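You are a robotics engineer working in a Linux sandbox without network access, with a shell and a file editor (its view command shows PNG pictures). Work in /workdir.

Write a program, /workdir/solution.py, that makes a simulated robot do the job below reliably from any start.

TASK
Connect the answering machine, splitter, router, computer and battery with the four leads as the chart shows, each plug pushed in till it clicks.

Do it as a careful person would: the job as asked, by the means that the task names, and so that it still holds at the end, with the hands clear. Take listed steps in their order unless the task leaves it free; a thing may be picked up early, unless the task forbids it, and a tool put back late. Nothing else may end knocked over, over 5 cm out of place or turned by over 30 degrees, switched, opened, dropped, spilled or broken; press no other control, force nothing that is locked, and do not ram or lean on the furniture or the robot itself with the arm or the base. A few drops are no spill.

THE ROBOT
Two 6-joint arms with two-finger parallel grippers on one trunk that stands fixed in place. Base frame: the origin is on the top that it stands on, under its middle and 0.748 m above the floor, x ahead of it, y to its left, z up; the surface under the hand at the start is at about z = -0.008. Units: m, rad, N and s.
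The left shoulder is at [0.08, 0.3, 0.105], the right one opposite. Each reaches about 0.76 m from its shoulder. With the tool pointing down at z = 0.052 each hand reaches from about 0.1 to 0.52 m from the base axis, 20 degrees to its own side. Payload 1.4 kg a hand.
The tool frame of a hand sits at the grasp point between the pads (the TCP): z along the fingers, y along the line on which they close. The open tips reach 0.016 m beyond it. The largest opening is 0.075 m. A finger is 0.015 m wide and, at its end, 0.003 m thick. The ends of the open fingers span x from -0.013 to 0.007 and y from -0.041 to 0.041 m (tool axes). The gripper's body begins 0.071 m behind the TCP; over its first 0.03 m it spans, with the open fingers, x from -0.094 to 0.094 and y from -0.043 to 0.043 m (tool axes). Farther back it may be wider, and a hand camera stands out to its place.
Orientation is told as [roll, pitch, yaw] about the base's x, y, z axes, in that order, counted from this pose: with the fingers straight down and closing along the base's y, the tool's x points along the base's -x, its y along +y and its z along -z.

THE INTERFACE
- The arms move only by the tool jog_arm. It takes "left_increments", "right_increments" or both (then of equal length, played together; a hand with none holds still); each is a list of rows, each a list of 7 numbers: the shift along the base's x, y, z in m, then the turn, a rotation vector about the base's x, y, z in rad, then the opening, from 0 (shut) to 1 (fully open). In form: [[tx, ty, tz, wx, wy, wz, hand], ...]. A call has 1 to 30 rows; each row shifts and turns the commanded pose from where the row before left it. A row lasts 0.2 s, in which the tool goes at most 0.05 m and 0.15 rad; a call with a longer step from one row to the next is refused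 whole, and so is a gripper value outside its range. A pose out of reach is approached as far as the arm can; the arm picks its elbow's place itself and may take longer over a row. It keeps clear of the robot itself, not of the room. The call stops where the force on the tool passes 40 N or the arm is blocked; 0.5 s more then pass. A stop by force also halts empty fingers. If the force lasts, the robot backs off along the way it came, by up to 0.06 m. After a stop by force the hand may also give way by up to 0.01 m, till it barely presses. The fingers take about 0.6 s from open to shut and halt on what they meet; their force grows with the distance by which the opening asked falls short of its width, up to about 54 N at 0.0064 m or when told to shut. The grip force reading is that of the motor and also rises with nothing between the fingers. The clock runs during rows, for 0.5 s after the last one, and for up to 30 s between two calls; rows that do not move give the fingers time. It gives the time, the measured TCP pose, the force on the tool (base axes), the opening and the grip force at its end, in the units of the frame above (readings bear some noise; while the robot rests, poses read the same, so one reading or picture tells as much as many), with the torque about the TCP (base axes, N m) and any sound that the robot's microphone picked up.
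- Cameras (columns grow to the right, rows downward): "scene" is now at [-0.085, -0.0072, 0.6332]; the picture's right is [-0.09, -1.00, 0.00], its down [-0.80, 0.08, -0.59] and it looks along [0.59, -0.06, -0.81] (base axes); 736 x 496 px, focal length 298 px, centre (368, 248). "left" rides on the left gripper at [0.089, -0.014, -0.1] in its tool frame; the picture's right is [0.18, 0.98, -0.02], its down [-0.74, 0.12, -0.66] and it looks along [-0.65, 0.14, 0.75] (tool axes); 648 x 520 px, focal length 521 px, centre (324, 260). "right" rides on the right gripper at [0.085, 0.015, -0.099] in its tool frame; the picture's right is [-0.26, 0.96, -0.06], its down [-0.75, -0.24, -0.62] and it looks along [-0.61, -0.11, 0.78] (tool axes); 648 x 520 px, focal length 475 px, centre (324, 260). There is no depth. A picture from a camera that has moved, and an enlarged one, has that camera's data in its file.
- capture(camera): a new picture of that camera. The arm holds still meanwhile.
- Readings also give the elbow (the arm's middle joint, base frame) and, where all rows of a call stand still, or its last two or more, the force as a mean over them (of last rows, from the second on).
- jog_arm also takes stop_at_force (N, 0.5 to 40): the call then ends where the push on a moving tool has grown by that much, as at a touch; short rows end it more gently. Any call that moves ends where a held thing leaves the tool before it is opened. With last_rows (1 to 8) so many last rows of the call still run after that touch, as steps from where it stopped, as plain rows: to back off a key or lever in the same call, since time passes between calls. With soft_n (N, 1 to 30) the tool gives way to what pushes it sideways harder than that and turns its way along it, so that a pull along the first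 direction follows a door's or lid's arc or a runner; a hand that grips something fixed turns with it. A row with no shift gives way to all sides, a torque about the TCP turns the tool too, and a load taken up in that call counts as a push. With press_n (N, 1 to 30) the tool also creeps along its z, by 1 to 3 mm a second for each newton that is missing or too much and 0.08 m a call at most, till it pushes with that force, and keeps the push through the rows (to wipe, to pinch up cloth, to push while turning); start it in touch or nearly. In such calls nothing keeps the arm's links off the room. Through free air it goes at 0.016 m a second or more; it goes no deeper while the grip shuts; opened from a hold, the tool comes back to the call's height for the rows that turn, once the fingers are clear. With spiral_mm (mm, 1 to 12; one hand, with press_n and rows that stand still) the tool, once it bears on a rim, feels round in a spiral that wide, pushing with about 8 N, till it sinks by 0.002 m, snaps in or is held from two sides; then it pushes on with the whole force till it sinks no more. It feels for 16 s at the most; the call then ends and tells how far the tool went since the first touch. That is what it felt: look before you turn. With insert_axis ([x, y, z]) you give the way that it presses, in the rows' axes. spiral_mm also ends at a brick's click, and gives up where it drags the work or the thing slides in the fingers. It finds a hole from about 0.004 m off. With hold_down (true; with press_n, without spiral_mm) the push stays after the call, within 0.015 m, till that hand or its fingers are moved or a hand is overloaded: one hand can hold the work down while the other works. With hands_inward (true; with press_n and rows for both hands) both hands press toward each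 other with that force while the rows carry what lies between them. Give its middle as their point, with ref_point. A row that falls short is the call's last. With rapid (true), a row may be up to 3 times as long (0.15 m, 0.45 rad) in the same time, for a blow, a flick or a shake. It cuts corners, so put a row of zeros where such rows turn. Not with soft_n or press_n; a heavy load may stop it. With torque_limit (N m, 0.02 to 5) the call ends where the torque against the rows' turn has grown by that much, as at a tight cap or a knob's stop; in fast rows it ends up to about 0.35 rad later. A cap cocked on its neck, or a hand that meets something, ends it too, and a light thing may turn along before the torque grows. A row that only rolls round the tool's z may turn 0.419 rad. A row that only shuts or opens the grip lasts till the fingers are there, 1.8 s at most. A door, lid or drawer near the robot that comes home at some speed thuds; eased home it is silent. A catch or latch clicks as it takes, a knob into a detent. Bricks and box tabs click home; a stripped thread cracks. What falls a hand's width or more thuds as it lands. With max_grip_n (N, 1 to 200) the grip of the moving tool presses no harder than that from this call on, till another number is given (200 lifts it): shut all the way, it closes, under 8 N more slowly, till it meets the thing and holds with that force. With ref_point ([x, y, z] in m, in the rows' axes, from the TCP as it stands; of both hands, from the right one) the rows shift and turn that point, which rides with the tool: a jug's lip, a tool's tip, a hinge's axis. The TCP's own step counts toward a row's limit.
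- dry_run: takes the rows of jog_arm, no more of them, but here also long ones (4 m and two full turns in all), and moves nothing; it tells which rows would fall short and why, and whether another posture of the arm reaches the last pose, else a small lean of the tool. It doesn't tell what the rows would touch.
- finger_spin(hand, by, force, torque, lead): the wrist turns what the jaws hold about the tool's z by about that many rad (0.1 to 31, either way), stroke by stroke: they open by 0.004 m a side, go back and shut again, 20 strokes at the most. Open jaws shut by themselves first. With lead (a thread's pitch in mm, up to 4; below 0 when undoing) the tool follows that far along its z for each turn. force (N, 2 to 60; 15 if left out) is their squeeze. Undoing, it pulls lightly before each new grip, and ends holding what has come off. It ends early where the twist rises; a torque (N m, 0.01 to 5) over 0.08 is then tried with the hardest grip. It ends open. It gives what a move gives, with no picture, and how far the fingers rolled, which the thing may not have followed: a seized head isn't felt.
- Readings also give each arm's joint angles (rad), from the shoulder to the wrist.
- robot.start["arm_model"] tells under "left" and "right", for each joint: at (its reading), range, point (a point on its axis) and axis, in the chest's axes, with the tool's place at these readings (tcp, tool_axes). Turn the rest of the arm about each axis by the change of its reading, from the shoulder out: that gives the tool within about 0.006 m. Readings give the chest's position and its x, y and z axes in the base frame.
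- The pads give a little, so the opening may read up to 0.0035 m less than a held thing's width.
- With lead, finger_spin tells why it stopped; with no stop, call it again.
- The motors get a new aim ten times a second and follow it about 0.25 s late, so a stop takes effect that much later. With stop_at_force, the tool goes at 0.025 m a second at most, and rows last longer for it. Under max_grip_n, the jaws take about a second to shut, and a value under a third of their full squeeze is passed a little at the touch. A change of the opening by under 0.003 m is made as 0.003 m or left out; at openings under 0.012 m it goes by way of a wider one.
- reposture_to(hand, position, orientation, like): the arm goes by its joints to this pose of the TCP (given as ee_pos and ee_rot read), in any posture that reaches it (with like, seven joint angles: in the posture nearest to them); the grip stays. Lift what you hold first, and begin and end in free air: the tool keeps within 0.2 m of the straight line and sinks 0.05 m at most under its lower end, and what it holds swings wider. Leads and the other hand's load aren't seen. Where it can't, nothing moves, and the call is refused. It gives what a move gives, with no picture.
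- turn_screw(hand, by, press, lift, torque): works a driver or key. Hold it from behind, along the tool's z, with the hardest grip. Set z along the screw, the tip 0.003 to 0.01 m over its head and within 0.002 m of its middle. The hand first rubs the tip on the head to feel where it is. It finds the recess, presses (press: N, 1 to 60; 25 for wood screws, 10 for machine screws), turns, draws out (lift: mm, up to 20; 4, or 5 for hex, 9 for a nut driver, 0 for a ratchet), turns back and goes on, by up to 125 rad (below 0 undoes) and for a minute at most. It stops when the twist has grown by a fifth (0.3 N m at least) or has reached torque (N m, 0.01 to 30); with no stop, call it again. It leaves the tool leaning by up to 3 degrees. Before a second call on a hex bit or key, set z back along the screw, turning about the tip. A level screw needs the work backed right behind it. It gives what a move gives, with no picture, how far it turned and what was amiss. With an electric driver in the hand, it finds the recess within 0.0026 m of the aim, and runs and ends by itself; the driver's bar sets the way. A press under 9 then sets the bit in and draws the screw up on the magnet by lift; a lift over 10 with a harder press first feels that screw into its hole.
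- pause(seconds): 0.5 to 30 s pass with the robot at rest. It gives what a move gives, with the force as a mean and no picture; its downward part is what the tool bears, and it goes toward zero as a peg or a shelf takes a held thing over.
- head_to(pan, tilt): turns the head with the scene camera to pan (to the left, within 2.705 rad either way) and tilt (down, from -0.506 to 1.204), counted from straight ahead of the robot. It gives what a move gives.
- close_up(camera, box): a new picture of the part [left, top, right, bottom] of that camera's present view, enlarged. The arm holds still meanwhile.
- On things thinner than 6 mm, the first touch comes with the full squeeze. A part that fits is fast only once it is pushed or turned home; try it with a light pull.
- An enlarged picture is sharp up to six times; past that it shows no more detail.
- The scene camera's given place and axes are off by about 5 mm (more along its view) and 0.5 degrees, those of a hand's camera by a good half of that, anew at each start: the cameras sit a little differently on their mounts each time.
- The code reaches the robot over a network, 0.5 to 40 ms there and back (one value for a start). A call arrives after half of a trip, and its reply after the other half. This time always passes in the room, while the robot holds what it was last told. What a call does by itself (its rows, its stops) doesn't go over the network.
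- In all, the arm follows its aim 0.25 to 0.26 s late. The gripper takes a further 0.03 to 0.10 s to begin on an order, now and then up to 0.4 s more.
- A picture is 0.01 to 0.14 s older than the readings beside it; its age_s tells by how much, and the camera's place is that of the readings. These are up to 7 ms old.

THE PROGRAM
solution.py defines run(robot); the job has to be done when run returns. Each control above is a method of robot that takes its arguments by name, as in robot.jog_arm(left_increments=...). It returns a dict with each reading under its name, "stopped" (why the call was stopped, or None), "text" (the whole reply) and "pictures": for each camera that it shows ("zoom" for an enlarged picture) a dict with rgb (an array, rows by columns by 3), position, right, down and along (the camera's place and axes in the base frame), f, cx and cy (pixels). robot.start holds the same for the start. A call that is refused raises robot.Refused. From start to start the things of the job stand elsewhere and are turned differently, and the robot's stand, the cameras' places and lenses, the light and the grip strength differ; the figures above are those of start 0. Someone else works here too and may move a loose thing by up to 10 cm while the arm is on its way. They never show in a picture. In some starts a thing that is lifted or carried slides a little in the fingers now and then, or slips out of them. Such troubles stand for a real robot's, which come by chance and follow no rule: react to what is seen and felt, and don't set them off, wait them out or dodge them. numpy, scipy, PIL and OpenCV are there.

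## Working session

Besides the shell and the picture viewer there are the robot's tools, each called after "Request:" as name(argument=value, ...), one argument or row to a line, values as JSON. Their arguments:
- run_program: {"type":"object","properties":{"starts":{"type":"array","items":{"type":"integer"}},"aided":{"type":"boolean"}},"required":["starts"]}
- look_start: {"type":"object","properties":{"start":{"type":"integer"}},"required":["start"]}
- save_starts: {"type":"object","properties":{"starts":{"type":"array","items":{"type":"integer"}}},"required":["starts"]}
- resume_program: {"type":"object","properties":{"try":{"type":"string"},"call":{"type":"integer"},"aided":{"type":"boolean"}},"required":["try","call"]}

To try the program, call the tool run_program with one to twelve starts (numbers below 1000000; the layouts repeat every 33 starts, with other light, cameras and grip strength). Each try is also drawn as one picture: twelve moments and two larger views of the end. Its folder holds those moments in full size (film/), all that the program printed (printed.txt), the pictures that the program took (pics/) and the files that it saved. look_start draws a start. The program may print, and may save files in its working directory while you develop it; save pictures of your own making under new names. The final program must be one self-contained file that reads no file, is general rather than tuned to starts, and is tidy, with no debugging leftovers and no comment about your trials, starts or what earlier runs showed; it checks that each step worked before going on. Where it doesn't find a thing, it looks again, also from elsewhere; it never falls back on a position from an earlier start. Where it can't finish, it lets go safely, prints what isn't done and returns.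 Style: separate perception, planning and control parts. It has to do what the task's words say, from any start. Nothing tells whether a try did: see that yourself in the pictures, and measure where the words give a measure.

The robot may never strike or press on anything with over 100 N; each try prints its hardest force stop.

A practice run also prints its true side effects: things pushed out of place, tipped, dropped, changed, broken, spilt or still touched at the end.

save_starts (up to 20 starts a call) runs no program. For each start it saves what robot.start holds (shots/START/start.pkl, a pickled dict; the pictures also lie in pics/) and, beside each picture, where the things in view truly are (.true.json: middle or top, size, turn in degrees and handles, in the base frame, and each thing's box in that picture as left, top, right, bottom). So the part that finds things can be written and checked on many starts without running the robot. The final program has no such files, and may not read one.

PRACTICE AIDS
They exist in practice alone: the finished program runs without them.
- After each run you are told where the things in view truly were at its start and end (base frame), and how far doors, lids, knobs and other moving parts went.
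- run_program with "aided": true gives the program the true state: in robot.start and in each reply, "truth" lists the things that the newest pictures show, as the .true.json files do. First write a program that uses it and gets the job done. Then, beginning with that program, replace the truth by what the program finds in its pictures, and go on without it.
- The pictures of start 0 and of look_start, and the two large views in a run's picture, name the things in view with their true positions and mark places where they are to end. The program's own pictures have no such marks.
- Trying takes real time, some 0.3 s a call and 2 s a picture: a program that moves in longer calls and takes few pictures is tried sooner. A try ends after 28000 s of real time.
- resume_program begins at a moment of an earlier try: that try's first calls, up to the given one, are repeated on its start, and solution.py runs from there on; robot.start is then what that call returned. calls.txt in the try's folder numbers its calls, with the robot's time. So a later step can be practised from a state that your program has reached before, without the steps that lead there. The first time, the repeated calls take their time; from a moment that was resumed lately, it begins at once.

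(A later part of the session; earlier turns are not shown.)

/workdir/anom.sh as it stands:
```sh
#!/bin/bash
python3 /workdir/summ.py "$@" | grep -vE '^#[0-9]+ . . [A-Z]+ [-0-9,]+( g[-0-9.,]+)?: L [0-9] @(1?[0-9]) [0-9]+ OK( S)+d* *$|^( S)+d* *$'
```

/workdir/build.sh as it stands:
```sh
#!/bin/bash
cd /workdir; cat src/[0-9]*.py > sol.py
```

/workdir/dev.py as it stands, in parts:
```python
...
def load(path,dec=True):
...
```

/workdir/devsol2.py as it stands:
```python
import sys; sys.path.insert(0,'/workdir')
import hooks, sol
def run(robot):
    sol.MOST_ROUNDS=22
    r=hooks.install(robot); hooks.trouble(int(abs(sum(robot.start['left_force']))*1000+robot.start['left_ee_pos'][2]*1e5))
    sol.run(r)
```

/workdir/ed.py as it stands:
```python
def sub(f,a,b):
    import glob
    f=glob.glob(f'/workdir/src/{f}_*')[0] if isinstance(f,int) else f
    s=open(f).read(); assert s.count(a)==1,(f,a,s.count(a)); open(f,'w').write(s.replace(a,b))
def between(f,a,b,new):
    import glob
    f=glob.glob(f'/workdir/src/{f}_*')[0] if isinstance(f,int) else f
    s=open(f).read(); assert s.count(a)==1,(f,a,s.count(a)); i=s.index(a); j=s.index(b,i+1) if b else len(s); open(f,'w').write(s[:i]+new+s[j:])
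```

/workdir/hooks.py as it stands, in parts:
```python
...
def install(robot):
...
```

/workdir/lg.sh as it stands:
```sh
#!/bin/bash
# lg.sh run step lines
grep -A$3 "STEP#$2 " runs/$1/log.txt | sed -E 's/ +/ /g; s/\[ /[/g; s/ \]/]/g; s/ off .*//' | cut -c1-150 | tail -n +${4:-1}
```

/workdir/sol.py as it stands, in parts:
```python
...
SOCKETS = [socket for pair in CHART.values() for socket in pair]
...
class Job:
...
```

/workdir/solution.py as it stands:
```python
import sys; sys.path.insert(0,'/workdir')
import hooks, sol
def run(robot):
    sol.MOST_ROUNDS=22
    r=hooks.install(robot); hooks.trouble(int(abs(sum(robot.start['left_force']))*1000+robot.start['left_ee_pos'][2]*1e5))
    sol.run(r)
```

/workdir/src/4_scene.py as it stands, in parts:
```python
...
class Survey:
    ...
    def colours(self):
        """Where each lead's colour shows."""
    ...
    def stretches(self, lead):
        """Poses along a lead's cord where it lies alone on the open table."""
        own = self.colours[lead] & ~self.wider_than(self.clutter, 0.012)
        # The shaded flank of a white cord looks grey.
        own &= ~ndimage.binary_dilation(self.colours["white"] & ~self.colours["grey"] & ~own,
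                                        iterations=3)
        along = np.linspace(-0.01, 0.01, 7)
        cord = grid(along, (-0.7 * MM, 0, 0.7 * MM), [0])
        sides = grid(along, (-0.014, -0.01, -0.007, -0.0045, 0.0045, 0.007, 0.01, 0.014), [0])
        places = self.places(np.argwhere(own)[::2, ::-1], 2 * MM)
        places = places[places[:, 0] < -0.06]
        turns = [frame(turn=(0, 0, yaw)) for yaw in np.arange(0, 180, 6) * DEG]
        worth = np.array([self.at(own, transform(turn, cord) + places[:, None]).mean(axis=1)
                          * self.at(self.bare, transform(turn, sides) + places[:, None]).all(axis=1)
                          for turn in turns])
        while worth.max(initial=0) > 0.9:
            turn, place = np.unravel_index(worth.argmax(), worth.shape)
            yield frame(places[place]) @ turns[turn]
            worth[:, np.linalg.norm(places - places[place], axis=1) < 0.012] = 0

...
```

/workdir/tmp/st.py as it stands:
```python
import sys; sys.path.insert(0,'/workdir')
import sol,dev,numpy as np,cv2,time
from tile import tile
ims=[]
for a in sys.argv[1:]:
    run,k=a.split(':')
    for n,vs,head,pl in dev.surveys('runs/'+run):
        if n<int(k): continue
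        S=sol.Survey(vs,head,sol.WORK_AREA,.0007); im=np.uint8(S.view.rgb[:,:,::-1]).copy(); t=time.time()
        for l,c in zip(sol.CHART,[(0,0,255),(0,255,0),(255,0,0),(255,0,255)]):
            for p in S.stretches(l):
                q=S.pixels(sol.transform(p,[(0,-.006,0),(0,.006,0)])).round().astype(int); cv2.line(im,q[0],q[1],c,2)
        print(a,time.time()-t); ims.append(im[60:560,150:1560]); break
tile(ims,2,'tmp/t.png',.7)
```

View /workdir/tmp/t.png

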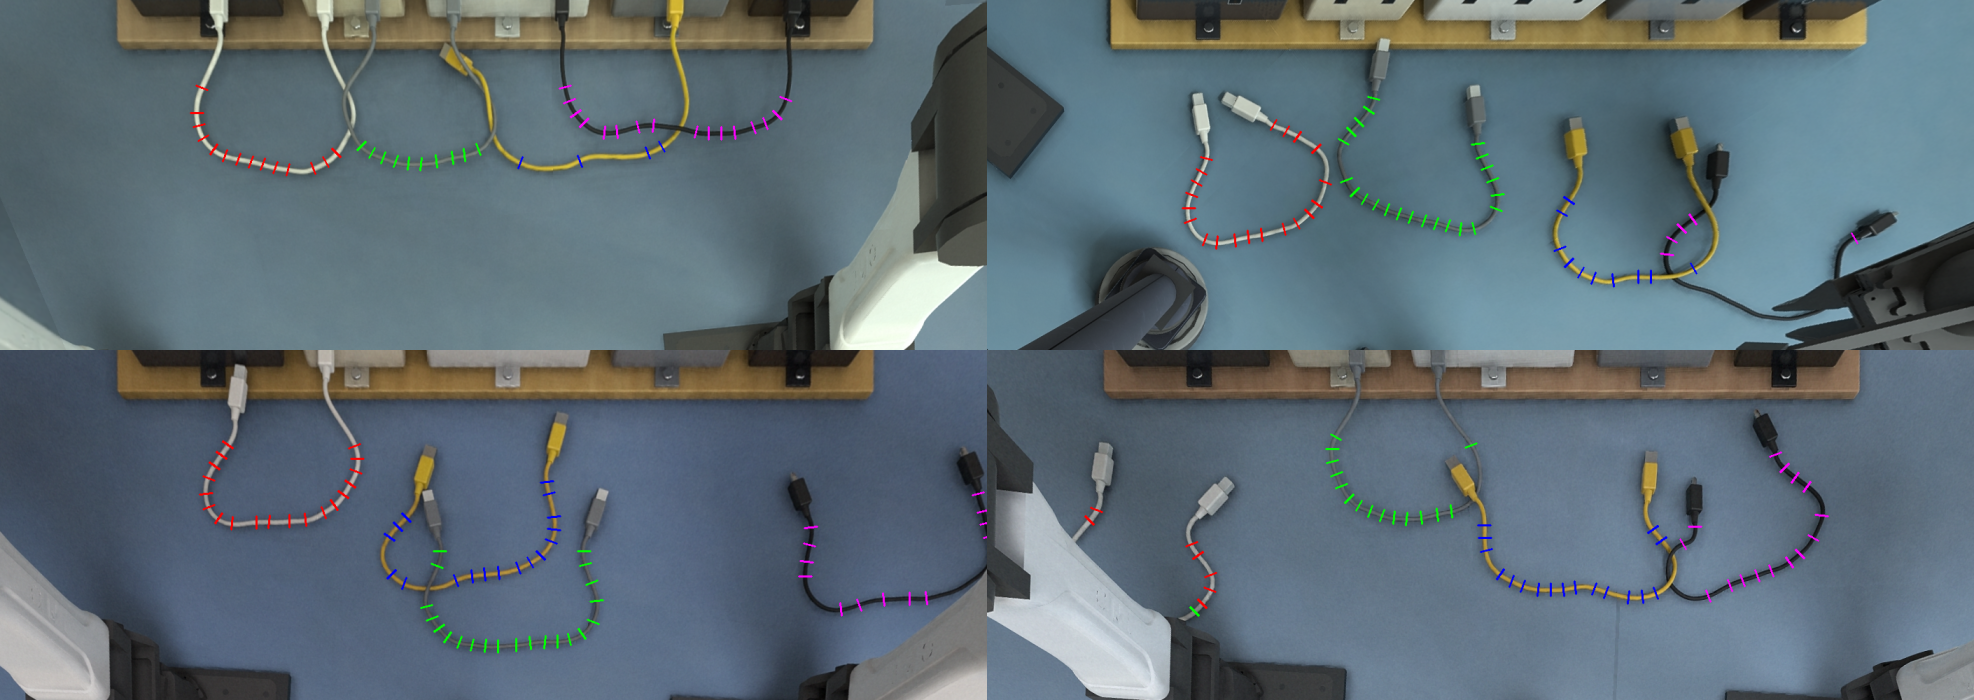

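```bash
cd /workdir && python3 - <<'EOF'
from ed import *
between(4,'''        # The shaded flank of a white''','''        along = np.linspace(-0.01, 0.01, 7)''','''        if lead == "grey":
            # The shaded flank of a white cord looks grey, too.
            own &= ~ndimage.binary_dilation(self.colours["white"] & ~own, iterations=3)
''')
sub(4,'(-0.014, -0.01, -0.007, -0.0045, 0.0045, 0.007, 0.01, 0.014)','(-0.014, -0.011, -0.008, -0.005, 0.005, 0.008, 0.011, 0.014)')
EOF
./build.sh; python3 tmp/st.py 025_start110:831 025_start120:100; cat > devres.py <<'EOF'
import sys; sys.path.insert(0,'/workdir')
import hooks, sol
def run(robot):
    sol.MOST_ROUNDS=8
    r=hooks.install(robot)
    f=sol.Job.__init__
    def init(s,robot):
        f(s,robot); s.plugged|=set(sol.SOCKETS)-{sol.SOCKETS[4]}
    sol.Job.__init__=init
    sol.run(r)
EOF
cp devres.py solution.py; python3 -c "
import dev
R=dev.load('runs/025_start110',dec=False); print([k for k in R[826][2]])"
```

```text
025_start110:831 0.5591864585876465
025_start120:100 0.7593779563903809
['stopped', 'text', 'time_s', 'left_ee_pos', 'left_ee_rot', 'left_force', 'left_wrist_torque', 'left_opening', 'left_finger_force', 'left_joint angles', 'left_elbow', 'right_ee_pos', 'right_ee_rot', 'right_force', 'right_wrist_torque', 'right_opening', 'right_finger_force', 'right_joint angles', 'right_elbow', "right joints allow a turn about the tool's z of", 'chest position', 'chest axes', 'head pan, tilt', 'truth', 'pictures']
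```

Request:
resume_program(
  try="025_start110",
  call=826,
  aided=true,
)

```text
start 110: the program ran to its end; ended at 1041 s after 152 calls; force stops 0; side effects: none; picture: runs/026_start110/film.png
truly, at the start (base frame, m): white phone lead middle [0.195, 0.252, 0.002]; white phone plug middle [0.296, 0.329, 0.005], turned -90.0 degrees; white phone plug middle [0.275, 0.159, 0.005], turned -91.0 degrees; grey phone lead middle [0.207, 0.035, 0.003]; grey phone plug middle [0.285, 0.114, 0.005], turned -79.0 degrees; grey phone plug middle [0.307, -0.005, 0.005], turned -77.0 degrees; yellow network lead middle [0.19, -0.118, 0.002]; yellow network plug middle [0.282, -0.058, 0.006], turned -91.0 degrees; yellow network plug middle [0.282, -0.178, 0.005], turned -90.0 degrees; black power lead middle [0.192, -0.314, 0.002]; black power plug middle [0.273, -0.297, 0.005], turned -133.0 degrees; wiring chart middle [0.661, -0.094, 0.156], turned -98.0 degrees
truly, at the end (base frame, m): white phone lead middle [0.34, 0.166, 0.022]; white phone plug middle [0.434, 0.201, 0.045], turned -96.0 degrees; white phone plug middle [0.424, 0.104, 0.045], turned -96.0 degrees; grey phone lead middle [0.328, 0.022, 0.026]; grey phone plug middle [0.419, 0.06, 0.045], turned -96.0 degrees; grey phone plug middle [0.411, -0.015, 0.045], turned -95.0 degrees; yellow network lead middle [0.313, -0.133, 0.02]; yellow network plug middle [0.407, -0.064, 0.045], turned -96.0 degrees; yellow network plug middle [0.391, -0.218, 0.045], turned -97.0 degrees; black power lead middle [0.308, -0.215, 0.029]; black power plug middle [0.4, -0.114, 0.045], turned -96.0 degrees; black power plug middle [0.378, -0.325, 0.045], turned -97.0 degrees
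```

```bash
cd /workdir && python3 summ.py runs/026_start110 | cut -c1-250; grep -A28 -m1 TUG runs/026_start110/log.txt | sed -E 's/ +/ /g; s/ off .*//' | cut -c1-140; ls runs/026_start110/dbg | grep top | tr '\n' ' '
```

```text
== runs/026_start110
 S S S S S 
#46 None <TUG y 0.0 -89.0 23.0 l -125.0 -10.0 -175.0 -60.0> S 
#88 r y LAN -48,-16,-0: L 5 @16 10 OK S 
#152 None <All four leads are plugged in.> 
TUG y 0.0 -89.0 23.0 l -125.0 -10.0 -175.0 -60.0
 #55 944.1 l d[ 262.9 -503.4 -21. ] [-121.6 104.5 104.9] [ 0.1 -5.9 0.1] F [-1.4 2.1 -0.1] op 44.8 
 #56 944.8 l d[0. 0. 0.] [-121.6 104.6 104.9] [ 0.1 -5.9 0.1] F [0. 1.1 0.4] op 44.8 
 fit#57 grip sup 0.81 n 247
 fit#58 panel sup 0.79 n 626
 #60 947.8 l d[ 29.2 -110.6 18.6] [-71.9 0.4 105.7] [ -0.1 -25.7 -22.7] F [-0.9 0.1 0.3] op 44.8 
 #61 948.5 l d[0. 0. 0.] [-71.9 0.4 105.7] [ -0.1 -25.7 -22.7] F [ 0. 1. -0.4] op 44.8 
 fit#62 panel sup 0.86 n 1260
 #64 951.5 l d[ 36.7 196.7 -2.7] [-58.9 197.6 105. ] [ 0.1 -20.3 11.1] F [-0.7 0.8 -0.4] op 44.8 
 #65 952.2 l d[0. 0. 0.] [-59.1 197.1 105. ] [ -0. -20.2 11.1] F [ 0.6 -0.2 -0.3] op 44.8 
 fit#66 panel sup 0.90 n 772
 #67 955.2 l d[ -90.9 -198. -42.2] [-123.5 -7.9 63.9] [-0.2 0. 48.2] F [ 1.4 -0.8 1.4] op 20.6 
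 #68 955.9 l d[0. 0. 0.] [-123.3 -7.5 63.6] [-0.1 -0. 48.3] F [0. 0.3 1.1] op 20.6 
 fit#69 panel sup 0.95 n 205
 #70 958.0 l d[ -2.2 -2.3 -31.4] [-127.6 -11.8 33.5] [ 0.2 0. 48.1] F [-0.3 1.6 0.3] op 20.6 
 #71 959.0 l d[ 1.9 1.2 -1.1] [-126.4 -10.9 31.7] [ 0.4 0.1 48.1] F [-1. 0.3 -0.4] op 20.6 
 #72 960.3 l d[ 1.3 0.5 -17.7] [-124.7 -10.4 16.2] [ 0.1 0.1 47.6] F [0.1 0. 2.9] op 20.6 
 #73 961.2 l d[-0.6 0.3 -1.8] [-124.9 -10.8 16.1] [ 0.1 0.1 47.8] F [1. 0. 3.3] op 20.6 
 #74 962.1 l d[-0.3 0.6 -1.7] [-125.2 -10.7 16. ] [-0.3 0.2 48. ] F [0.3 0.3 3.3] op 20.6 
 #75 963.0 l d[-0.2 0.5 -1.6] [-125.5 -10.6 15.9] [-0.3 0.2 48.1] F [0.5 0.3 4.1] op 20.6 
 #76 963.8 l d[ 0.5 -1. 3.5] [-125.5 -10.6 16.1] [-0.3 0.3 48.1] F [-1.1 -0.1 1.2] op 20.6 
 #77 964.9 l d[0. 0. 0.] [-127.5 -9.1 16.2] [ 0.1 0.2 47.9] F [-1. 0.6 3.1] op 2.1 
 #78 967.4 l d[-53.6 -45.2 5. ] [-165.2 -54.2 16.4] [-0.3 -1.8 48.8] F [1.1 3.2 4.4] op 2.1 
 #79 968.5 l d[0. 0. 0.] [-170.2 -60. 18.2] [-0.5 -0.9 48.3] F [-0.3 1.2 -0.2] op 21.0 
 #80 969.7 l d[-0.7 0.3 25. ] [-172.7 -57.2 35.4] [ 0.7 -1.1 48.3] F [ 0.5 0. -0.4] op 21.0 
 #81 975.8 l d[-200.5 662.2 93. ] [-441.8 569.1 133.5] [ 0.1 -16.5 98.1] F [ 0.8 -1.4 -0.8] op 21.0 
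 fit#82 panel sup 0.69 n 919
 seen#87 y:1.37:-0.54
STEP#88 cpu 8 ('right', 'yellow', 'LAN', '[-47.9 -16.4 5.9] [ 1.9 0.6 -0.4]', 'grip', [0.5, 0.0])
0013_top.jpg 0020_top.jpg 0028_top.jpg 0036_top.jpg 0044_top.jpg 0087_top.jpg 0152_top.jpg 
```

```bash
cd /workdir && ./build.sh && cp sol.py solution.py && awk 'length>100 {print FILENAME": "FNR": "length}' src/*.py
```

```text
src/6_plan.py: 179: 101
src/6_plan.py: 284: 101
src/8_job.py: 372: 102
```

Request:
run_program(
  starts=[2001,2008,2015,2022,2029],
)

```text
start 2001: the program ran to its end; ended at 389 s after 413 calls; force stops 0; side effects: none; picture: runs/027_start2001/film.png
truly, at the start (base frame, m): white phone lead middle [0.157, -0.012, -0.006]; white phone plug middle [0.178, 0.078, -0.003], turned -42.0 degrees; white phone plug middle [0.213, 0.049, -0.003], turned 10.0 degrees; grey phone lead middle [0.247, -0.211, -0.006]; grey phone plug middle [0.241, -0.139, -0.003], turned -47.0 degrees; grey phone plug middle [0.348, -0.134, -0.003], turned -27.0 degrees; yellow network lead middle [0.353, -0.331, -0.004]; yellow network plug middle [0.389, -0.227, -0.003], turned -44.0 degrees; yellow network plug middle [0.455, -0.31, -0.002], turned -39.0 degrees; black power lead middle [0.398, -0.445, -0.006]; black power plug middle [0.458, -0.351, -0.003], turned -58.0 degrees; black power plug middle [0.51, -0.511, -0.003], turned -108.0 degrees; wiring chart middle [0.596, 0.088, 0.149], turned -54.0 degrees
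truly, at the end (base frame, m): white phone lead middle [0.212, 0.02, 0.014]; white phone plug middle [0.256, 0.107, 0.037], turned -52.0 degrees; white phone plug middle [0.317, 0.03, 0.037], turned -51.0 degrees; grey phone lead middle [0.298, -0.089, 0.016]; grey phone plug middle [0.344, -0.005, 0.037], turned -52.0 degrees; grey phone plug middle [0.391, -0.064, 0.037], turned -51.0 degrees; yellow network lead middle [0.398, -0.214, 0.015]; yellow network plug middle [0.422, -0.103, 0.037], turned -51.0 degrees; yellow network plug middle [0.519, -0.224, 0.037], turned -52.0 degrees; black power lead middle [0.456, -0.276, 0.019]; black power plug middle [0.452, -0.143, 0.037], turned -51.0 degrees; black power plug middle [0.585, -0.31, 0.037], turned -51.0 degrees
All four leads are plugged in.

start 2008: the program ran to its end; ended at 374 s after 392 calls; force stops 0; side effects: none; picture: runs/027_start2008/film.png
truly, at the start (base frame, m): white phone lead middle [0.166, 0.277, -0.006]; white phone plug middle [0.274, 0.313, -0.002], turned -100.0 degrees; white phone plug middle [0.224, 0.206, -0.002], turned -85.0 degrees; grey phone lead middle [0.226, 0.085, -0.006]; grey phone plug middle [0.268, 0.095, -0.002], turned -121.0 degrees; grey phone plug middle [0.341, 0.067, -0.002], turned -107.0 degrees; yellow network lead middle [0.143, -0.145, -0.006]; yellow network plug middle [0.237, -0.076, -0.002], turned -85.0 degrees; yellow network plug middle [0.23, -0.194, -0.002], turned -76.0 degrees; black power lead middle [0.226, -0.385, -0.006]; black power plug middle [0.299, -0.302, -0.002], turned -85.0 degrees; black power plug middle [0.321, -0.422, -0.002], turned -67.0 degrees; wiring chart middle [0.639, 0.014, 0.149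], turned -93.0 degrees
truly, at the end (base frame, m): white phone lead middle [0.297, 0.186, 0.019]; white phone plug middle [0.383, 0.229, 0.037], turned -90.0 degrees; white phone plug middle [0.383, 0.131, 0.037], turned -89.0 degrees; grey phone lead middle [0.299, 0.037, 0.019]; grey phone plug middle [0.383, 0.087, 0.037], turned -89.0 degrees; grey phone plug middle [0.384, 0.012, 0.037], turned -90.0 degrees; yellow network lead middle [0.3, -0.115, 0.015]; yellow network plug middle [0.386, -0.038, 0.037], turned -89.0 degrees; yellow network plug middle [0.388, -0.193, 0.037], turned -90.0 degrees; black power lead middle [0.306, -0.196, 0.023]; black power plug middle [0.385, -0.088, 0.037], turned -89.0 degrees; black power plug middle [0.387, -0.301, 0.037], turned -90.0 degrees
All four leads are plugged in.

start 2015: the program ran to its end; ended at 418 s after 429 calls; force stops 0; side effects: none; picture: runs/027_start2015/film.png
truly, at the start (base frame, m): white phone lead middle [0.206, 0.24, -0.004]; white phone plug middle [0.233, 0.339, -0.001], turned -56.0 degrees; white phone plug middle [0.349, 0.193, -0.001], turned -100.0 degrees; grey phone lead middle [0.247, 0.1, -0.004]; grey phone plug middle [0.346, 0.15, -0.001], turned -70.0 degrees; grey phone plug middle [0.321, 0.03, -0.001], turned -119.0 degrees; yellow network lead middle [0.222, 0.029, -0.003]; yellow network plug middle [0.299, 0.096, -0.001], turned -86.0 degrees; yellow network plug middle [0.321, -0.007, -0.001], turned -72.0 degrees; black power lead middle [0.203, -0.153, -0.004]; black power plug middle [0.275, -0.146, -0.001], turned -131.0 degrees; black power plug middle [0.294, -0.195, -0.001], turned -92.0 degrees; wiring chart middle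 [0.655, -0.054, 0.154], turned -91.0 degrees
truly, at the end (base frame, m): white phone lead middle [0.322, 0.228, 0.021]; white phone plug middle [0.413, 0.271, 0.04], turned -94.0 degrees; white phone plug middle [0.408, 0.173, 0.039], turned -93.0 degrees; grey phone lead middle [0.321, 0.096, 0.016]; grey phone plug middle [0.406, 0.129, 0.039], turned -93.0 degrees; grey phone plug middle [0.402, 0.054, 0.039], turned -93.0 degrees; yellow network lead middle [0.307, -0.067, 0.021]; yellow network plug middle [0.4, 0.004, 0.039], turned -93.0 degrees; yellow network plug middle [0.391, -0.15, 0.039], turned -94.0 degrees; black power lead middle [0.309, -0.151, 0.022]; black power plug middle [0.395, -0.045, 0.039], turned -93.0 degrees; black power plug middle [0.384, -0.258, 0.039], turned -93.0 degrees
All four leads are plugged in.

start 2022: the program ran to its end; ended at 574 s after 615 calls; force stops 0; side effects: none; picture: runs/027_start2022/film.png
truly, at the start (base frame, m): white phone lead middle [0.264, 0.589, -0.002]; white phone plug middle [0.36, 0.583, 0.002], turned -143.0 degrees; grey phone lead middle [0.213, 0.262, -0.002]; grey phone plug middle [0.255, 0.346, 0.002], turned -81.0 degrees; grey phone plug middle [0.35, 0.208, 0.002], turned -89.0 degrees; yellow network lead middle [0.217, 0.111, -0.002]; yellow network plug middle [0.293, 0.111, 0.002], turned -148.0 degrees; yellow network plug middle [0.294, 0.027, 0.002], turned -117.0 degrees; black power lead middle [0.124, -0.082, -0.002]; black power plug middle [0.202, -0.123, 0.002], turned -171.0 degrees; black power plug middle [0.113, -0.206, 0.002], turned -163.0 degrees; wiring chart middle [0.629, 0.116, 0.152], turned -92.0 degrees
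truly, at the end (base frame, m): white phone lead middle [0.303, 0.354, 0.022]; white phone plug middle [0.393, 0.403, 0.042], turned -92.0 degrees; white phone plug middle [0.39, 0.305, 0.042], turned -91.0 degrees; grey phone lead middle [0.3, 0.226, 0.019]; grey phone plug middle [0.39, 0.261, 0.041], turned -92.0 degrees; grey phone plug middle [0.388, 0.186, 0.042], turned -91.0 degrees; yellow network lead middle [0.298, 0.052, 0.02]; yellow network plug middle [0.387, 0.136, 0.041], turned -92.0 degrees; yellow network plug middle [0.383, -0.019, 0.042], turned -92.0 degrees; black power lead middle [0.3, -0.022, 0.026]; black power plug middle [0.384, 0.086, 0.042], turned -91.0 degrees; black power plug middle [0.378, -0.127, 0.042], turned -92.0 degrees
All four leads are plugged in.

start 2029: the program ran to its end; ended at 458 s after 470 calls; force stops 0; side effects: none; picture: runs/027_start2029/film.png
truly, at the start (base frame, m): white phone lead middle [0.12, 0.037, -0.003]; white phone plug middle [0.244, 0.036, 0.0], turned -121.0 degrees; white phone plug middle [0.153, -0.05, 0.0], turned -105.0 degrees; grey phone lead middle [0.186, -0.214, -0.003]; grey phone plug middle [0.228, -0.114, 0.0], turned -62.0 degrees; grey phone plug middle [0.317, -0.269, 0.0], turned -76.0 degrees; yellow network lead middle [0.194, -0.407, -0.002]; yellow network plug middle [0.272, -0.331, 0.0], turned -78.0 degrees; black power lead middle [0.178, -0.425, -0.002]; black power plug middle [0.295, -0.381, 0.0], turned -117.0 degrees; black power plug middle [0.232, -0.516, 0.0], turned -106.0 degrees; wiring chart middle [0.62, -0.322, 0.163], turned -92.0 degrees
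truly, at the end (base frame, m): white phone lead middle [0.296, -0.074, 0.02]; white phone plug middle [0.388, -0.034, 0.04], turned -94.0 degrees; white phone plug middle [0.382, -0.132, 0.04], turned -94.0 degrees; grey phone lead middle [0.29, -0.196, 0.017]; grey phone plug middle [0.379, -0.175, 0.04], turned -94.0 degrees; grey phone plug middle [0.374, -0.25, 0.04], turned -94.0 degrees; yellow network lead middle [0.28, -0.373, 0.019]; yellow network plug middle [0.372, -0.3, 0.04], turned -94.0 degrees; yellow network plug middle [0.362, -0.455, 0.04], turned -94.0 degrees; black power lead middle [0.278, -0.458, 0.025]; black power plug middle [0.367, -0.35, 0.04], turned -93.0 degrees; black power plug middle [0.353, -0.563, 0.04], turned -94.0 degrees
All four leads are plugged in.
```

View /workdir/runs/027_start2015/film.png

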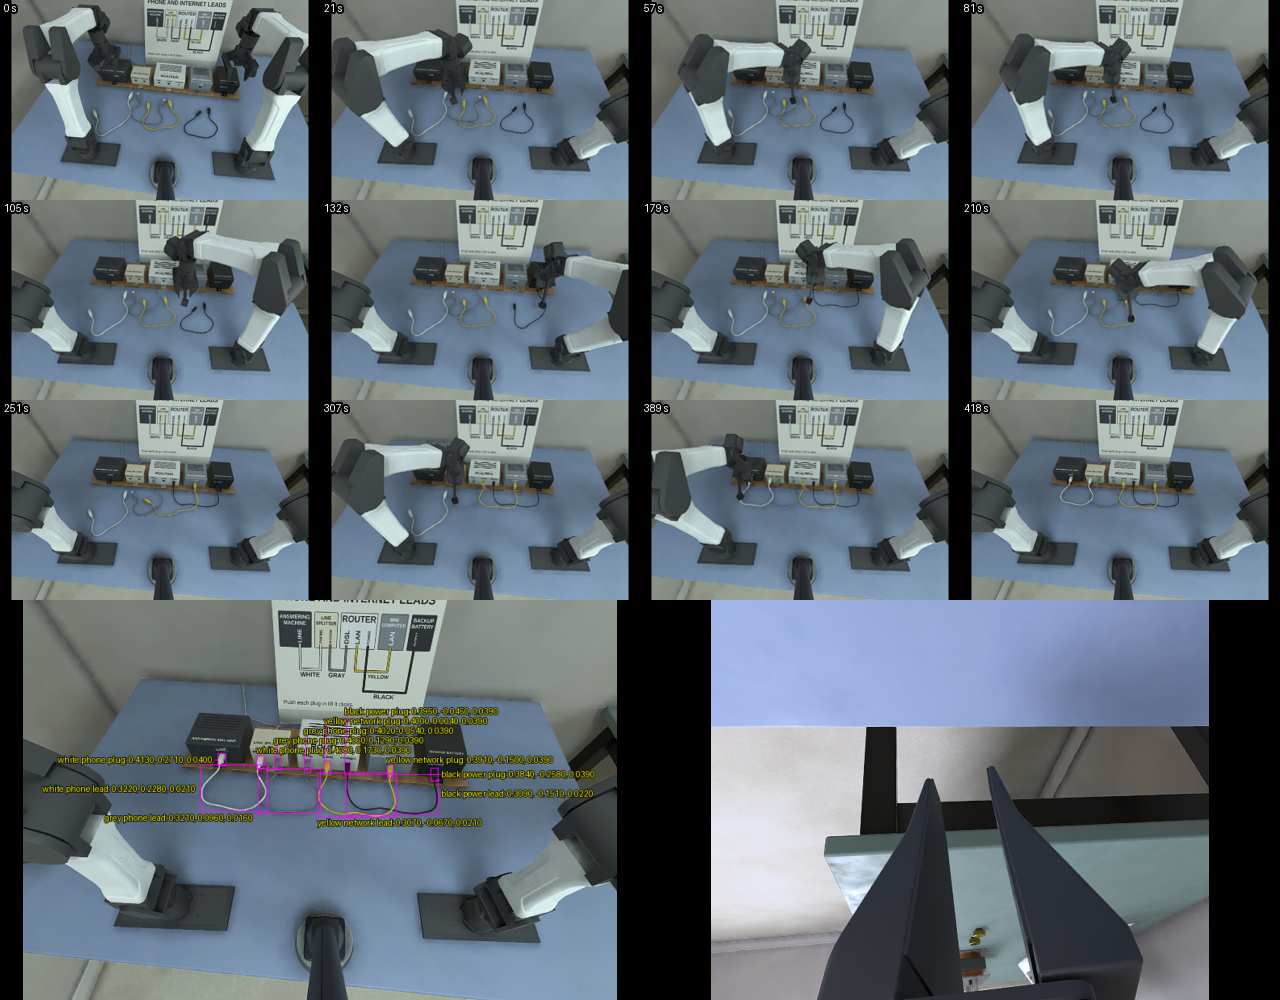

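```bash
cd /workdir && cp sol.py tmp/sol_027.py && cp -r src tmp/src_027 && cp devsol2.py solution.py
```

```text
(no output)
```

Request:
run_program(
  starts=[200,207,215,222,226],
  aided=true,
)

```text
start 200: the program ran to its end; ended at 710 s after 687 calls; force stops 0; side effects: none; picture: runs/028_start200/film.png
truly, at the start (base frame, m): white phone lead middle [0.206, 0.24, -0.004]; white phone plug middle [0.233, 0.339, -0.001], turned -56.0 degrees; white phone plug middle [0.349, 0.193, -0.001], turned -100.0 degrees; grey phone lead middle [0.247, 0.1, -0.004]; grey phone plug middle [0.346, 0.15, -0.001], turned -70.0 degrees; grey phone plug middle [0.321, 0.03, -0.001], turned -119.0 degrees; yellow network lead middle [0.222, 0.029, -0.003]; yellow network plug middle [0.299, 0.096, -0.001], turned -86.0 degrees; yellow network plug middle [0.321, -0.007, -0.001], turned -72.0 degrees; black power lead middle [0.203, -0.153, -0.004]; black power plug middle [0.275, -0.146, -0.001], turned -131.0 degrees; black power plug middle [0.294, -0.195, -0.001], turned -92.0 degrees; wiring chart middle [0.655, -0.054, 0.154], turned -91.0 degrees
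truly, at the end (base frame, m): white phone lead middle [0.322, 0.228, 0.02]; white phone plug middle [0.413, 0.271, 0.039], turned -94.0 degrees; white phone plug middle [0.408, 0.173, 0.039], turned -93.0 degrees; grey phone lead middle [0.321, 0.096, 0.016]; grey phone plug middle [0.405, 0.129, 0.039], turned -93.0 degrees; grey phone plug middle [0.402, 0.055, 0.039], turned -93.0 degrees; yellow network lead middle [0.307, -0.069, 0.021]; yellow network plug middle [0.4, 0.004, 0.039], turned -92.0 degrees; yellow network plug middle [0.391, -0.15, 0.039], turned -93.0 degrees; black power lead middle [0.308, -0.151, 0.02]; black power plug middle [0.395, -0.046, 0.039], turned -93.0 degrees; black power plug middle [0.382, -0.258, 0.039], turned -94.0 degrees

start 207: the program ran to its end; ended at 722 s after 712 calls; force stops 0; side effects: none; picture: runs/028_start207/film.png
truly, at the start (base frame, m): white phone lead middle [0.264, 0.589, -0.002]; grey phone lead middle [0.213, 0.262, -0.002]; grey phone plug middle [0.255, 0.346, 0.002], turned -81.0 degrees; grey phone plug middle [0.35, 0.208, 0.002], turned -89.0 degrees; yellow network lead middle [0.217, 0.111, -0.002]; yellow network plug middle [0.293, 0.111, 0.002], turned -148.0 degrees; yellow network plug middle [0.294, 0.027, 0.002], turned -117.0 degrees; black power lead middle [0.124, -0.082, -0.002]; black power plug middle [0.202, -0.123, 0.002], turned -171.0 degrees; black power plug middle [0.113, -0.206, 0.002], turned -163.0 degrees; wiring chart middle [0.629, 0.116, 0.152], turned -92.0 degrees
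truly, at the end (base frame, m): white phone lead middle [0.304, 0.354, 0.019]; white phone plug middle [0.393, 0.403, 0.042], turned -92.0 degrees; white phone plug middle [0.391, 0.305, 0.041], turned -91.0 degrees; grey phone lead middle [0.298, 0.225, 0.022]; grey phone plug middle [0.388, 0.261, 0.041], turned -92.0 degrees; grey phone plug middle [0.388, 0.186, 0.042], turned -91.0 degrees; yellow network lead middle [0.298, 0.052, 0.02]; yellow network plug middle [0.387, 0.136, 0.041], turned -92.0 degrees; yellow network plug middle [0.383, -0.019, 0.042], turned -92.0 degrees; black power lead middle [0.3, -0.022, 0.026]; black power plug middle [0.384, 0.086, 0.042], turned -91.0 degrees; black power plug middle [0.378, -0.127, 0.041], turned -92.0 degrees

start 215: the program ran to its end; ended at 778 s after 881 calls; force stops 0; side effects: none; picture: runs/028_start215/film.png
truly, at the start (base frame, m): white phone lead middle [0.184, 0.429, -0.005]; white phone plug middle [0.241, 0.336, -0.001], turned -108.0 degrees; grey phone lead middle [0.219, 0.206, -0.005]; grey phone plug middle [0.279, 0.297, -0.001], turned -67.0 degrees; grey phone plug middle [0.327, 0.187, -0.001], turned -67.0 degrees; yellow network lead middle [0.228, 0.062, -0.004]; yellow network plug middle [0.296, 0.125, -0.001], turned -83.0 degrees; yellow network plug middle [0.332, 0.053, -0.001], turned -70.0 degrees; black power lead middle [0.207, -0.16, -0.005]; black power plug middle [0.312, -0.122, -0.001], turned -100.0 degrees; black power plug middle [0.282, -0.216, -0.001], turned -92.0 degrees; wiring chart middle [0.651, 0.168, 0.151], turned -81.0 degrees
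truly, at the end (base frame, m): white phone lead middle [0.291, 0.351, 0.02]; white phone plug middle [0.374, 0.409, 0.038], turned -85.0 degrees; white phone plug middle [0.383, 0.311, 0.038], turned -84.0 degrees; grey phone lead middle [0.304, 0.221, 0.017]; grey phone plug middle [0.388, 0.267, 0.038], turned -85.0 degrees; grey phone plug middle [0.395, 0.192, 0.038], turned -83.0 degrees; yellow network lead middle [0.322, 0.055, 0.019]; yellow network plug middle [0.401, 0.142, 0.038], turned -84.0 degrees; yellow network plug middle [0.416, -0.011, 0.038], turned -85.0 degrees; black power lead middle [0.334, -0.023, 0.023]; black power plug middle [0.404, 0.093, 0.038], turned -84.0 degrees; black power plug middle [0.425, -0.119, 0.038], turned -85.0 degrees

start 222: the program ran to its end; ended at 542 s after 544 calls; force stops 0; side effects: none; picture: runs/028_start222/film.png
truly, at the start (base frame, m): white phone lead middle [0.19, 0.389, 0.001]; white phone plug middle [0.241, 0.247, 0.004], turned -146.0 degrees; grey phone lead middle [0.22, 0.071, 0.001]; grey phone plug middle [0.279, 0.163, 0.004], turned -66.0 degrees; grey phone plug middle [0.328, 0.053, 0.004], turned -66.0 degrees; yellow network lead middle [0.237, -0.071, 0.002]; yellow network plug middle [0.295, 0.085, 0.004], turned -25.0 degrees; yellow network plug middle [0.298, -0.131, 0.004], turned -49.0 degrees; black power lead middle [0.235, -0.233, 0.003]; black power plug middle [0.323, -0.208, 0.005], turned -125.0 degrees; black power plug middle [0.314, -0.284, 0.004], turned -77.0 degrees; wiring chart middle [0.639, 0.144, 0.156], turned -83.0 degrees
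truly, at the end (base frame, m): white phone lead middle [0.279, 0.257, 0.024]; white phone plug middle [0.363, 0.32, 0.044], turned -84.0 degrees; white phone plug middle [0.373, 0.222, 0.044], turned -84.0 degrees; grey phone lead middle [0.294, 0.132, 0.022]; grey phone plug middle [0.376, 0.179, 0.044], turned -85.0 degrees; grey phone plug middle [0.385, 0.104, 0.044], turned -84.0 degrees; yellow network lead middle [0.315, -0.028, 0.026]; yellow network plug middle [0.391, 0.054, 0.045], turned -84.0 degrees; yellow network plug middle [0.407, -0.1, 0.044], turned -84.0 degrees; black power lead middle [0.324, -0.112, 0.029]; black power plug middle [0.394, 0.005, 0.044], turned -84.0 degrees; black power plug middle [0.416, -0.207, 0.044], turned -85.0 degrees

start 226: the program ran to its end; ended at 571 s after 554 calls; force stops 0; side effects: none; picture: runs/028_start226/film.png
truly, at the start (base frame, m): white phone lead middle [0.166, 0.277, -0.006]; white phone plug middle [0.274, 0.313, -0.002], turned -100.0 degrees; white phone plug middle [0.224, 0.206, -0.002], turned -85.0 degrees; grey phone lead middle [0.226, 0.085, -0.006]; grey phone plug middle [0.268, 0.095, -0.002], turned -121.0 degrees; grey phone plug middle [0.341, 0.067, -0.002], turned -107.0 degrees; yellow network lead middle [0.143, -0.145, -0.006]; yellow network plug middle [0.237, -0.076, -0.002], turned -85.0 degrees; yellow network plug middle [0.23, -0.194, -0.002], turned -76.0 degrees; black power lead middle [0.226, -0.385, -0.006]; black power plug middle [0.299, -0.302, -0.002], turned -85.0 degrees; black power plug middle [0.321, -0.422, -0.002], turned -67.0 degrees; wiring chart middle [0.639, 0.014, 0.149], turned -93.0 degrees
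truly, at the end (base frame, m): white phone lead middle [0.298, 0.187, 0.018]; white phone plug middle [0.383, 0.229, 0.037], turned -90.0 degrees; white phone plug middle [0.384, 0.131, 0.037], turned -89.0 degrees; grey phone lead middle [0.303, 0.035, 0.014]; grey phone plug middle [0.384, 0.087, 0.037], turned -89.0 degrees; grey phone plug middle [0.385, 0.012, 0.037], turned -89.0 degrees; yellow network lead middle [0.299, -0.115, 0.017]; yellow network plug middle [0.386, -0.038, 0.037], turned -89.0 degrees; yellow network plug middle [0.388, -0.193, 0.037], turned -90.0 degrees; black power lead middle [0.306, -0.196, 0.023]; black power plug middle [0.385, -0.088, 0.037], turned -89.0 degrees; black power plug middle [0.387, -0.301, 0.037], turned -90.0 degrees
```

```bash
cd /workdir && cp sol.py solution.py; ./anom.sh runs/028*
```

```text
== runs/028_start200
#71 l g DSL -82,4,-25: <covered> L -1 6 @13 10 OK S 
#132 r b POWER -100,-168,5: L 3 @20 9 OK S 
#189 r y LAN -80,-24,19: <DROP way> <yellow plug slipped out of the fingers.> S 
#222 r y LAN -69,-38,17: <DROP lift> <yellow plug slipped out of the fingers.> Sd 
#300 l g MODEM -63,138,25: L <DROP before> 20 <grey plug slipped out of the fingers.> S S S S S 
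#380 l w PHONE -65,178,11: L 4 <DROP half> <white plug slipped out of the fingers.> S S S S S 
#459 l w PHONE -7,158,-0: 4 @15 10 OK S S S S S 
#599 l g MODEM -20,123,12: L -1 6 @9 10 OK S 
#687 None <All four leads are plugged in.> 
== runs/028_start207
#47 r y LAN -92,-128,-25: L <DROP before> 19 <yellow plug slipped out of the fingers.> S 
#104 l y LAN -84,-49,-5: L 4 <DROP half> <yellow plug slipped out of the fingers.> S 
#179 l y LAN -7,-12,1: 4 @19 10 OK S 
#269 l g DSL -39,60,3: <DROP way> thud@0 <grey plug slipped out of the fingers.> Sddd 
#302 l g MODEM -135,200,22 g0.25,0.0: LAY -60,114,0 S 
#371 l w PHONE -86,336,-27: <covered> L 4 @16 10 OK S S S S 
#493 r b POWER -189,-290,-80 g0.25,3.14: LAY -165,-92,-0 S 
#571 r b OUTPUT -235,-297,-104 g-0.0,3.14: LAY -75,-261,-20 S 
#642 l g DSL -45,61,39 g0.42,0.0: <DROP way> <grey plug slipped out of the fingers.> S 
#712 None <All four leads are plugged in.> 
== runs/028_start215
#37 l g DSL -71,43,18: L <DROP before> 20 <grey plug slipped out of the fingers.> S S S S S 
#128 l g MODEM -106,158,16: L -1 -1 5 @12 11 OK S S S 
#237 l w LINE -60,369,13: <covered> L 5 @12 10 OK S 
#434 l b POWER -111,-262,-25: <DROP lift> <black plug slipped out of the fingers.> S 
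#464 l b POWER -96,-213,2: L <DROP before> 17 <black plug slipped out of the fingers.> S 
#506 l b POWER -17,-73,33: <DROP lift> <black plug slipped out of the fingers.> Sd 
#536 l w PHONE -138,179,-27 g-0.0,0.0: LAY -90,173,-0 S 
#563 l w PHONE -88,171,-2: <covered> SHORT#573 SHORT#574ddddddddddddddddddddddddddddddddddddddddddddddddddddddddddddd LAY None SHORT#637 S 
#651 l w PHONE -86,171,-3 g0.42,0.0: <covered> SHORT#663 SHORT#664ddddddddddddddddddddddddddddddddddddddddddddddddddddddddddddd LAY None SHORT#727 S 
#792 l w PHONE -83,170,-3 g0.6,0.0: <TUG w 1.44 -83.0 170.0 l -124.0 174.0 -150.0 238.0> Sddd 
#822 l w PHONE -109,230,-1 g0.25,0.0: LAY -45,158,-0 S 
#844 l w PHONE -45,158,0: <covered> L 4 @17 10 OK S 
#881 None <All four leads are plugged in.> 
== runs/028_start222
#16 l g DSL -64,-3,19: L 5 <DROP half> <grey plug slipped out of the fingers.> S 
#83 l g DSL -1,38,1: 5 @14 11 OK S 
#152 l y LAN -80,42,52: L <DROP before> 16 <yellow plug slipped out of the fingers.> S 
#208 r y LAN -102,-182,-11: L 4 <DROP half> <yellow plug slipped out of the fingers.> S 
#265 r y LAN -6,-168,-0: 5 @16 10 OK S 
#297 l y LAN -20,-10,8: <DROP lift> <yellow plug slipped out of the fingers.> S 
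#371 l w LINE -64,362,26: L 4 @20 9 OK S 
#458 r b POWER -98,-270,-43: L -1 4 @13 9 OK S 
#544 None <All four leads are plugged in.> 
== runs/028_start226
#70 r y LAN -144,-35,39: <DROP way> <yellow plug slipped out of the fingers.> S 
#101 r y LAN -37,-35,8: <DROP lift> <yellow plug slipped out of the fingers.> S 
#127 l g DSL -46,90,-17: L -1 6 @13 10 OK S 
#191 l g MODEM -100,135,26: L -1 5 @17 11 OK S 
#246 l w PHONE -162,235,4: <DROP lift> <white plug slipped out of the fingers.> S 
#270 r b OUTPUT -71,-392,22: <DROP lift> <black plug slipped out of the fingers.> S 
#297 l w LINE -110,339,-10 g0.25,0.0: LAY -60,256,0 S 
#410 l y LAN -36,-37,7: L -2 5 @10 10 OK S 
#554 None <All four leads are plugged in.> 
```

```bash
cd /workdir && python3 summ.py -f runs/028_start207 | grep MODEM | cut -c1-200;  python3 summ.py -f runs/028_start200 | grep OUTPUT | cut -c1-200; cat > tmp/depth.py <<'EOF'
import sys; sys.path.insert(0,'/workdir')
import dev,numpy as np
run,name,y=sys.argv[1],sys.argv[2],float(sys.argv[3])
R=dev.load('runs/'+run,dec=False); last=None
for n,e in enumerate(R):
    for t in e[2].get('truth') or []:
        if name in str(t.get('name')) and 'plug' in t['name'] and abs(t['middle'][1]-y)<.004 and t['middle'][2]>.03:
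            if t['middle']!=last: print(n,e[0],t['middle'],e[2].get('heard'))
            last=t['middle']
    if e[2].get('heard') and last: print(n,'heard',e[2]['heard'])
EOF
python3 tmp/depth.py 028_start207 grey 0.261; python3 tmp/depth.py 028_start200 black -0.258
```

```text
#302 l g MODEM -135,200,22 g0.25,0.0: LAY -60,114,0 S P67 p86
#328 l g MODEM -59,112,-4: L (5.6,-0.3,-0.3) @11 (9.1,-0.3,0.5) OK Sddd P65 p71
#16 r b OUTPUT -95,-217,0: L (2.2,0.2,0.3) @15 (6.4,0.2,0.6) OK S P72 p76 g90Traceback (most recent call last):
  File "/workdir/tmp/depth.py", line 7, in <module>
    if name in str(t.get('name')) and 'plug' in t['name'] and abs(t['middle'][1]-y)<.004 and t['middle'][2]>.03:
                                                                  ~^^^^^^^^^^
KeyError: 'middle'
Traceback (most recent call last):
  File "/workdir/tmp/depth.py", line 7, in <module>
    if name in str(t.get('name')) and 'plug' in t['name'] and abs(t['middle'][1]-y)<.004 and t['middle'][2]>.03:
                                                                  ~^^^^^^^^^^
KeyError: 'middle'
```

```bash
cd /workdir && sed -i "s/if name in str(t.get('name')) and/if 'middle' in t and name in str(t.get('name')) and/" tmp/depth.py; python3 -c "
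import dev
R=dev.load('runs/028_start207',dec=False)
for e in R[::-1]:
    if e[0]=='capture': print(str(e[2]['truth'])[:900]); break
"; python3 tmp/depth.py 028_start207 grey 0.261; python3 tmp/depth.py 028_start200 black -0.258; ./lg.sh 028_start207 328 60 | grep -B6 -A10 snap
```

```text
[{'name': 'white phone lead', 'centre': [0.304, 0.354, 0.019], 'corners': [[0.371, 0.404, 0.042], [0.283, 0.424, 0.012], [0.276, 0.295, 0.007], [0.369, 0.305, 0.041]], 'top_z': 0.042}, {'name': 'white phone plug', 'centre': [0.393, 0.403, 0.042], 'size': [0.013, 0.012, 0.048], 'yaw': -92.0, 'tilt': 90, 'foot_top_z': [0.035, 0.048]}, {'name': 'white phone plug', 'centre': [0.391, 0.305, 0.041], 'size': [0.013, 0.012, 0.048], 'yaw': -91.0, 'tilt': 91, 'foot_top_z': [0.035, 0.048]}, {'name': 'grey phone lead', 'centre': [0.298, 0.225, 0.022], 'corners': [[0.366, 0.262, 0.041], [0.27, 0.283, 0.012], [0.275, 0.161, 0.013], [0.366, 0.186, 0.042]], 'top_z': 0.042}, {'name': 'grey phone plug', 'centre': [0.388, 0.261, 0.041], 'size': [0.013, 0.012, 0.048], 'yaw': -92.0, 'tilt': 91, 'foot_top_z': [0.035, 0.048]}, {'name': 'grey phone plug', 'centre': [0.388, 0.186, 0.042], 'size': [0.013, 0.012, 
 fit#351 plug sup 0.76 n 187
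 hold [1.2 0.3 -0.6] [0.6 -0.3 -0.4] at [-1.8 -0.3 0.4] [0.3 -0.1 -0.1]
 lined
 #352 349.7 l d[62.2 -4.1 37.7] [-29.9 114.3 58.1] [-0.5 -29.5 0.9] F [-5.5 0.6 -2.8] op 12.0 
 fit#353 panel sup 0.85 n 845
 tip 5.6 -0.3 -0.3
 #354 351.5 l d[29. -1.4 21.1] [-24.8 114.3 58.8] [-0.5 -29.8 1.1] F [-9.8 0.7 -4.4] op 12.0 {'heard': 'snap'}
 #355 353.6 l d[-82.4 5.7 -59.2] [-27.8 113.4 57.2] [-0.5 -29. 0.8] F [2. -0.4 -1.9] op 12.0 
 #356 354.7 l d[2.7 -0.1 -0.7] [-27.7 113.8 57.] [-0.5 -29. 0.8] F [-0.5 1.1 -1.] op 12.0 
 fit#357 plug sup 0.72 n 172
 hold [0.4 0.3 0.1] [0.4 -0.9 -0.2] at [9.1 0.6 -0.2] [-0. -1.2 0.4]
 fit#358 panel sup 0.85 n 849
 tip 9.1 -0.3 0.5
PLUGGED
 #359 356.1 l d[0. 0. 0.] [-28.1 113.7 56.8] [-0.5 -29.1 1.] F [-0.3 -0.3 -1.3] op 20.8 
 #360 357.2 l d[-12.4 0.4 21.8] [-40.5 113.5 77.8] [-0.5 -28.8 0.9] F [1.2 -0.3 -0.6] op 20.8 
 #361 361.6 l d[-307. 299.8 51.7] [-353.1 403.9 131.2] [0.1 -17.4 92.9] F [0.2 -1. -0.1] op 20.8 
```

```bash
cd /workdir && sed -i "s/'middle'/'centre'/g" tmp/depth.py;  python3 tmp/depth.py 028_start207 grey 0.261; python3 tmp/depth.py 028_start200 black -0.258; grep -B1 -h PLUGGED runs/02[0-8]*/log.txt | grep tip | awk '{printf "%.0f\n",$2}' | sort -n | uniq -c
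```

```text
343 jog_arm [0.369, 0.261, 0.044] None
347 jog_arm [0.374, 0.261, 0.04] None
348 jog_arm [0.376, 0.261, 0.042] None
349 jog_arm [0.377, 0.261, 0.042] None
352 jog_arm [0.384, 0.261, 0.041] None
354 jog_arm [0.388, 0.261, 0.041] snap
354 heard snap
400 heard snap
475 heard snap
552 heard snap
629 heard snap
702 heard snap
41 jog_arm [0.366, -0.256, 0.041] None
45 jog_arm [0.371, -0.258, 0.038] None
46 jog_arm [0.374, -0.258, 0.039] None
49 jog_arm [0.373, -0.258, 0.039] None
52 jog_arm [0.378, -0.258, 0.039] None
54 jog_arm [0.38, -0.258, 0.039] None
55 jog_arm [0.382, -0.258, 0.039] snap
55 heard snap
116 heard snap
173 heard snap
284 heard snap
473 heard snap
552 heard snap
628 heard snap
677 heard snap
      1 6
      3 7
     12 8
     34 9
     85 10
     17 11
      2 12
```

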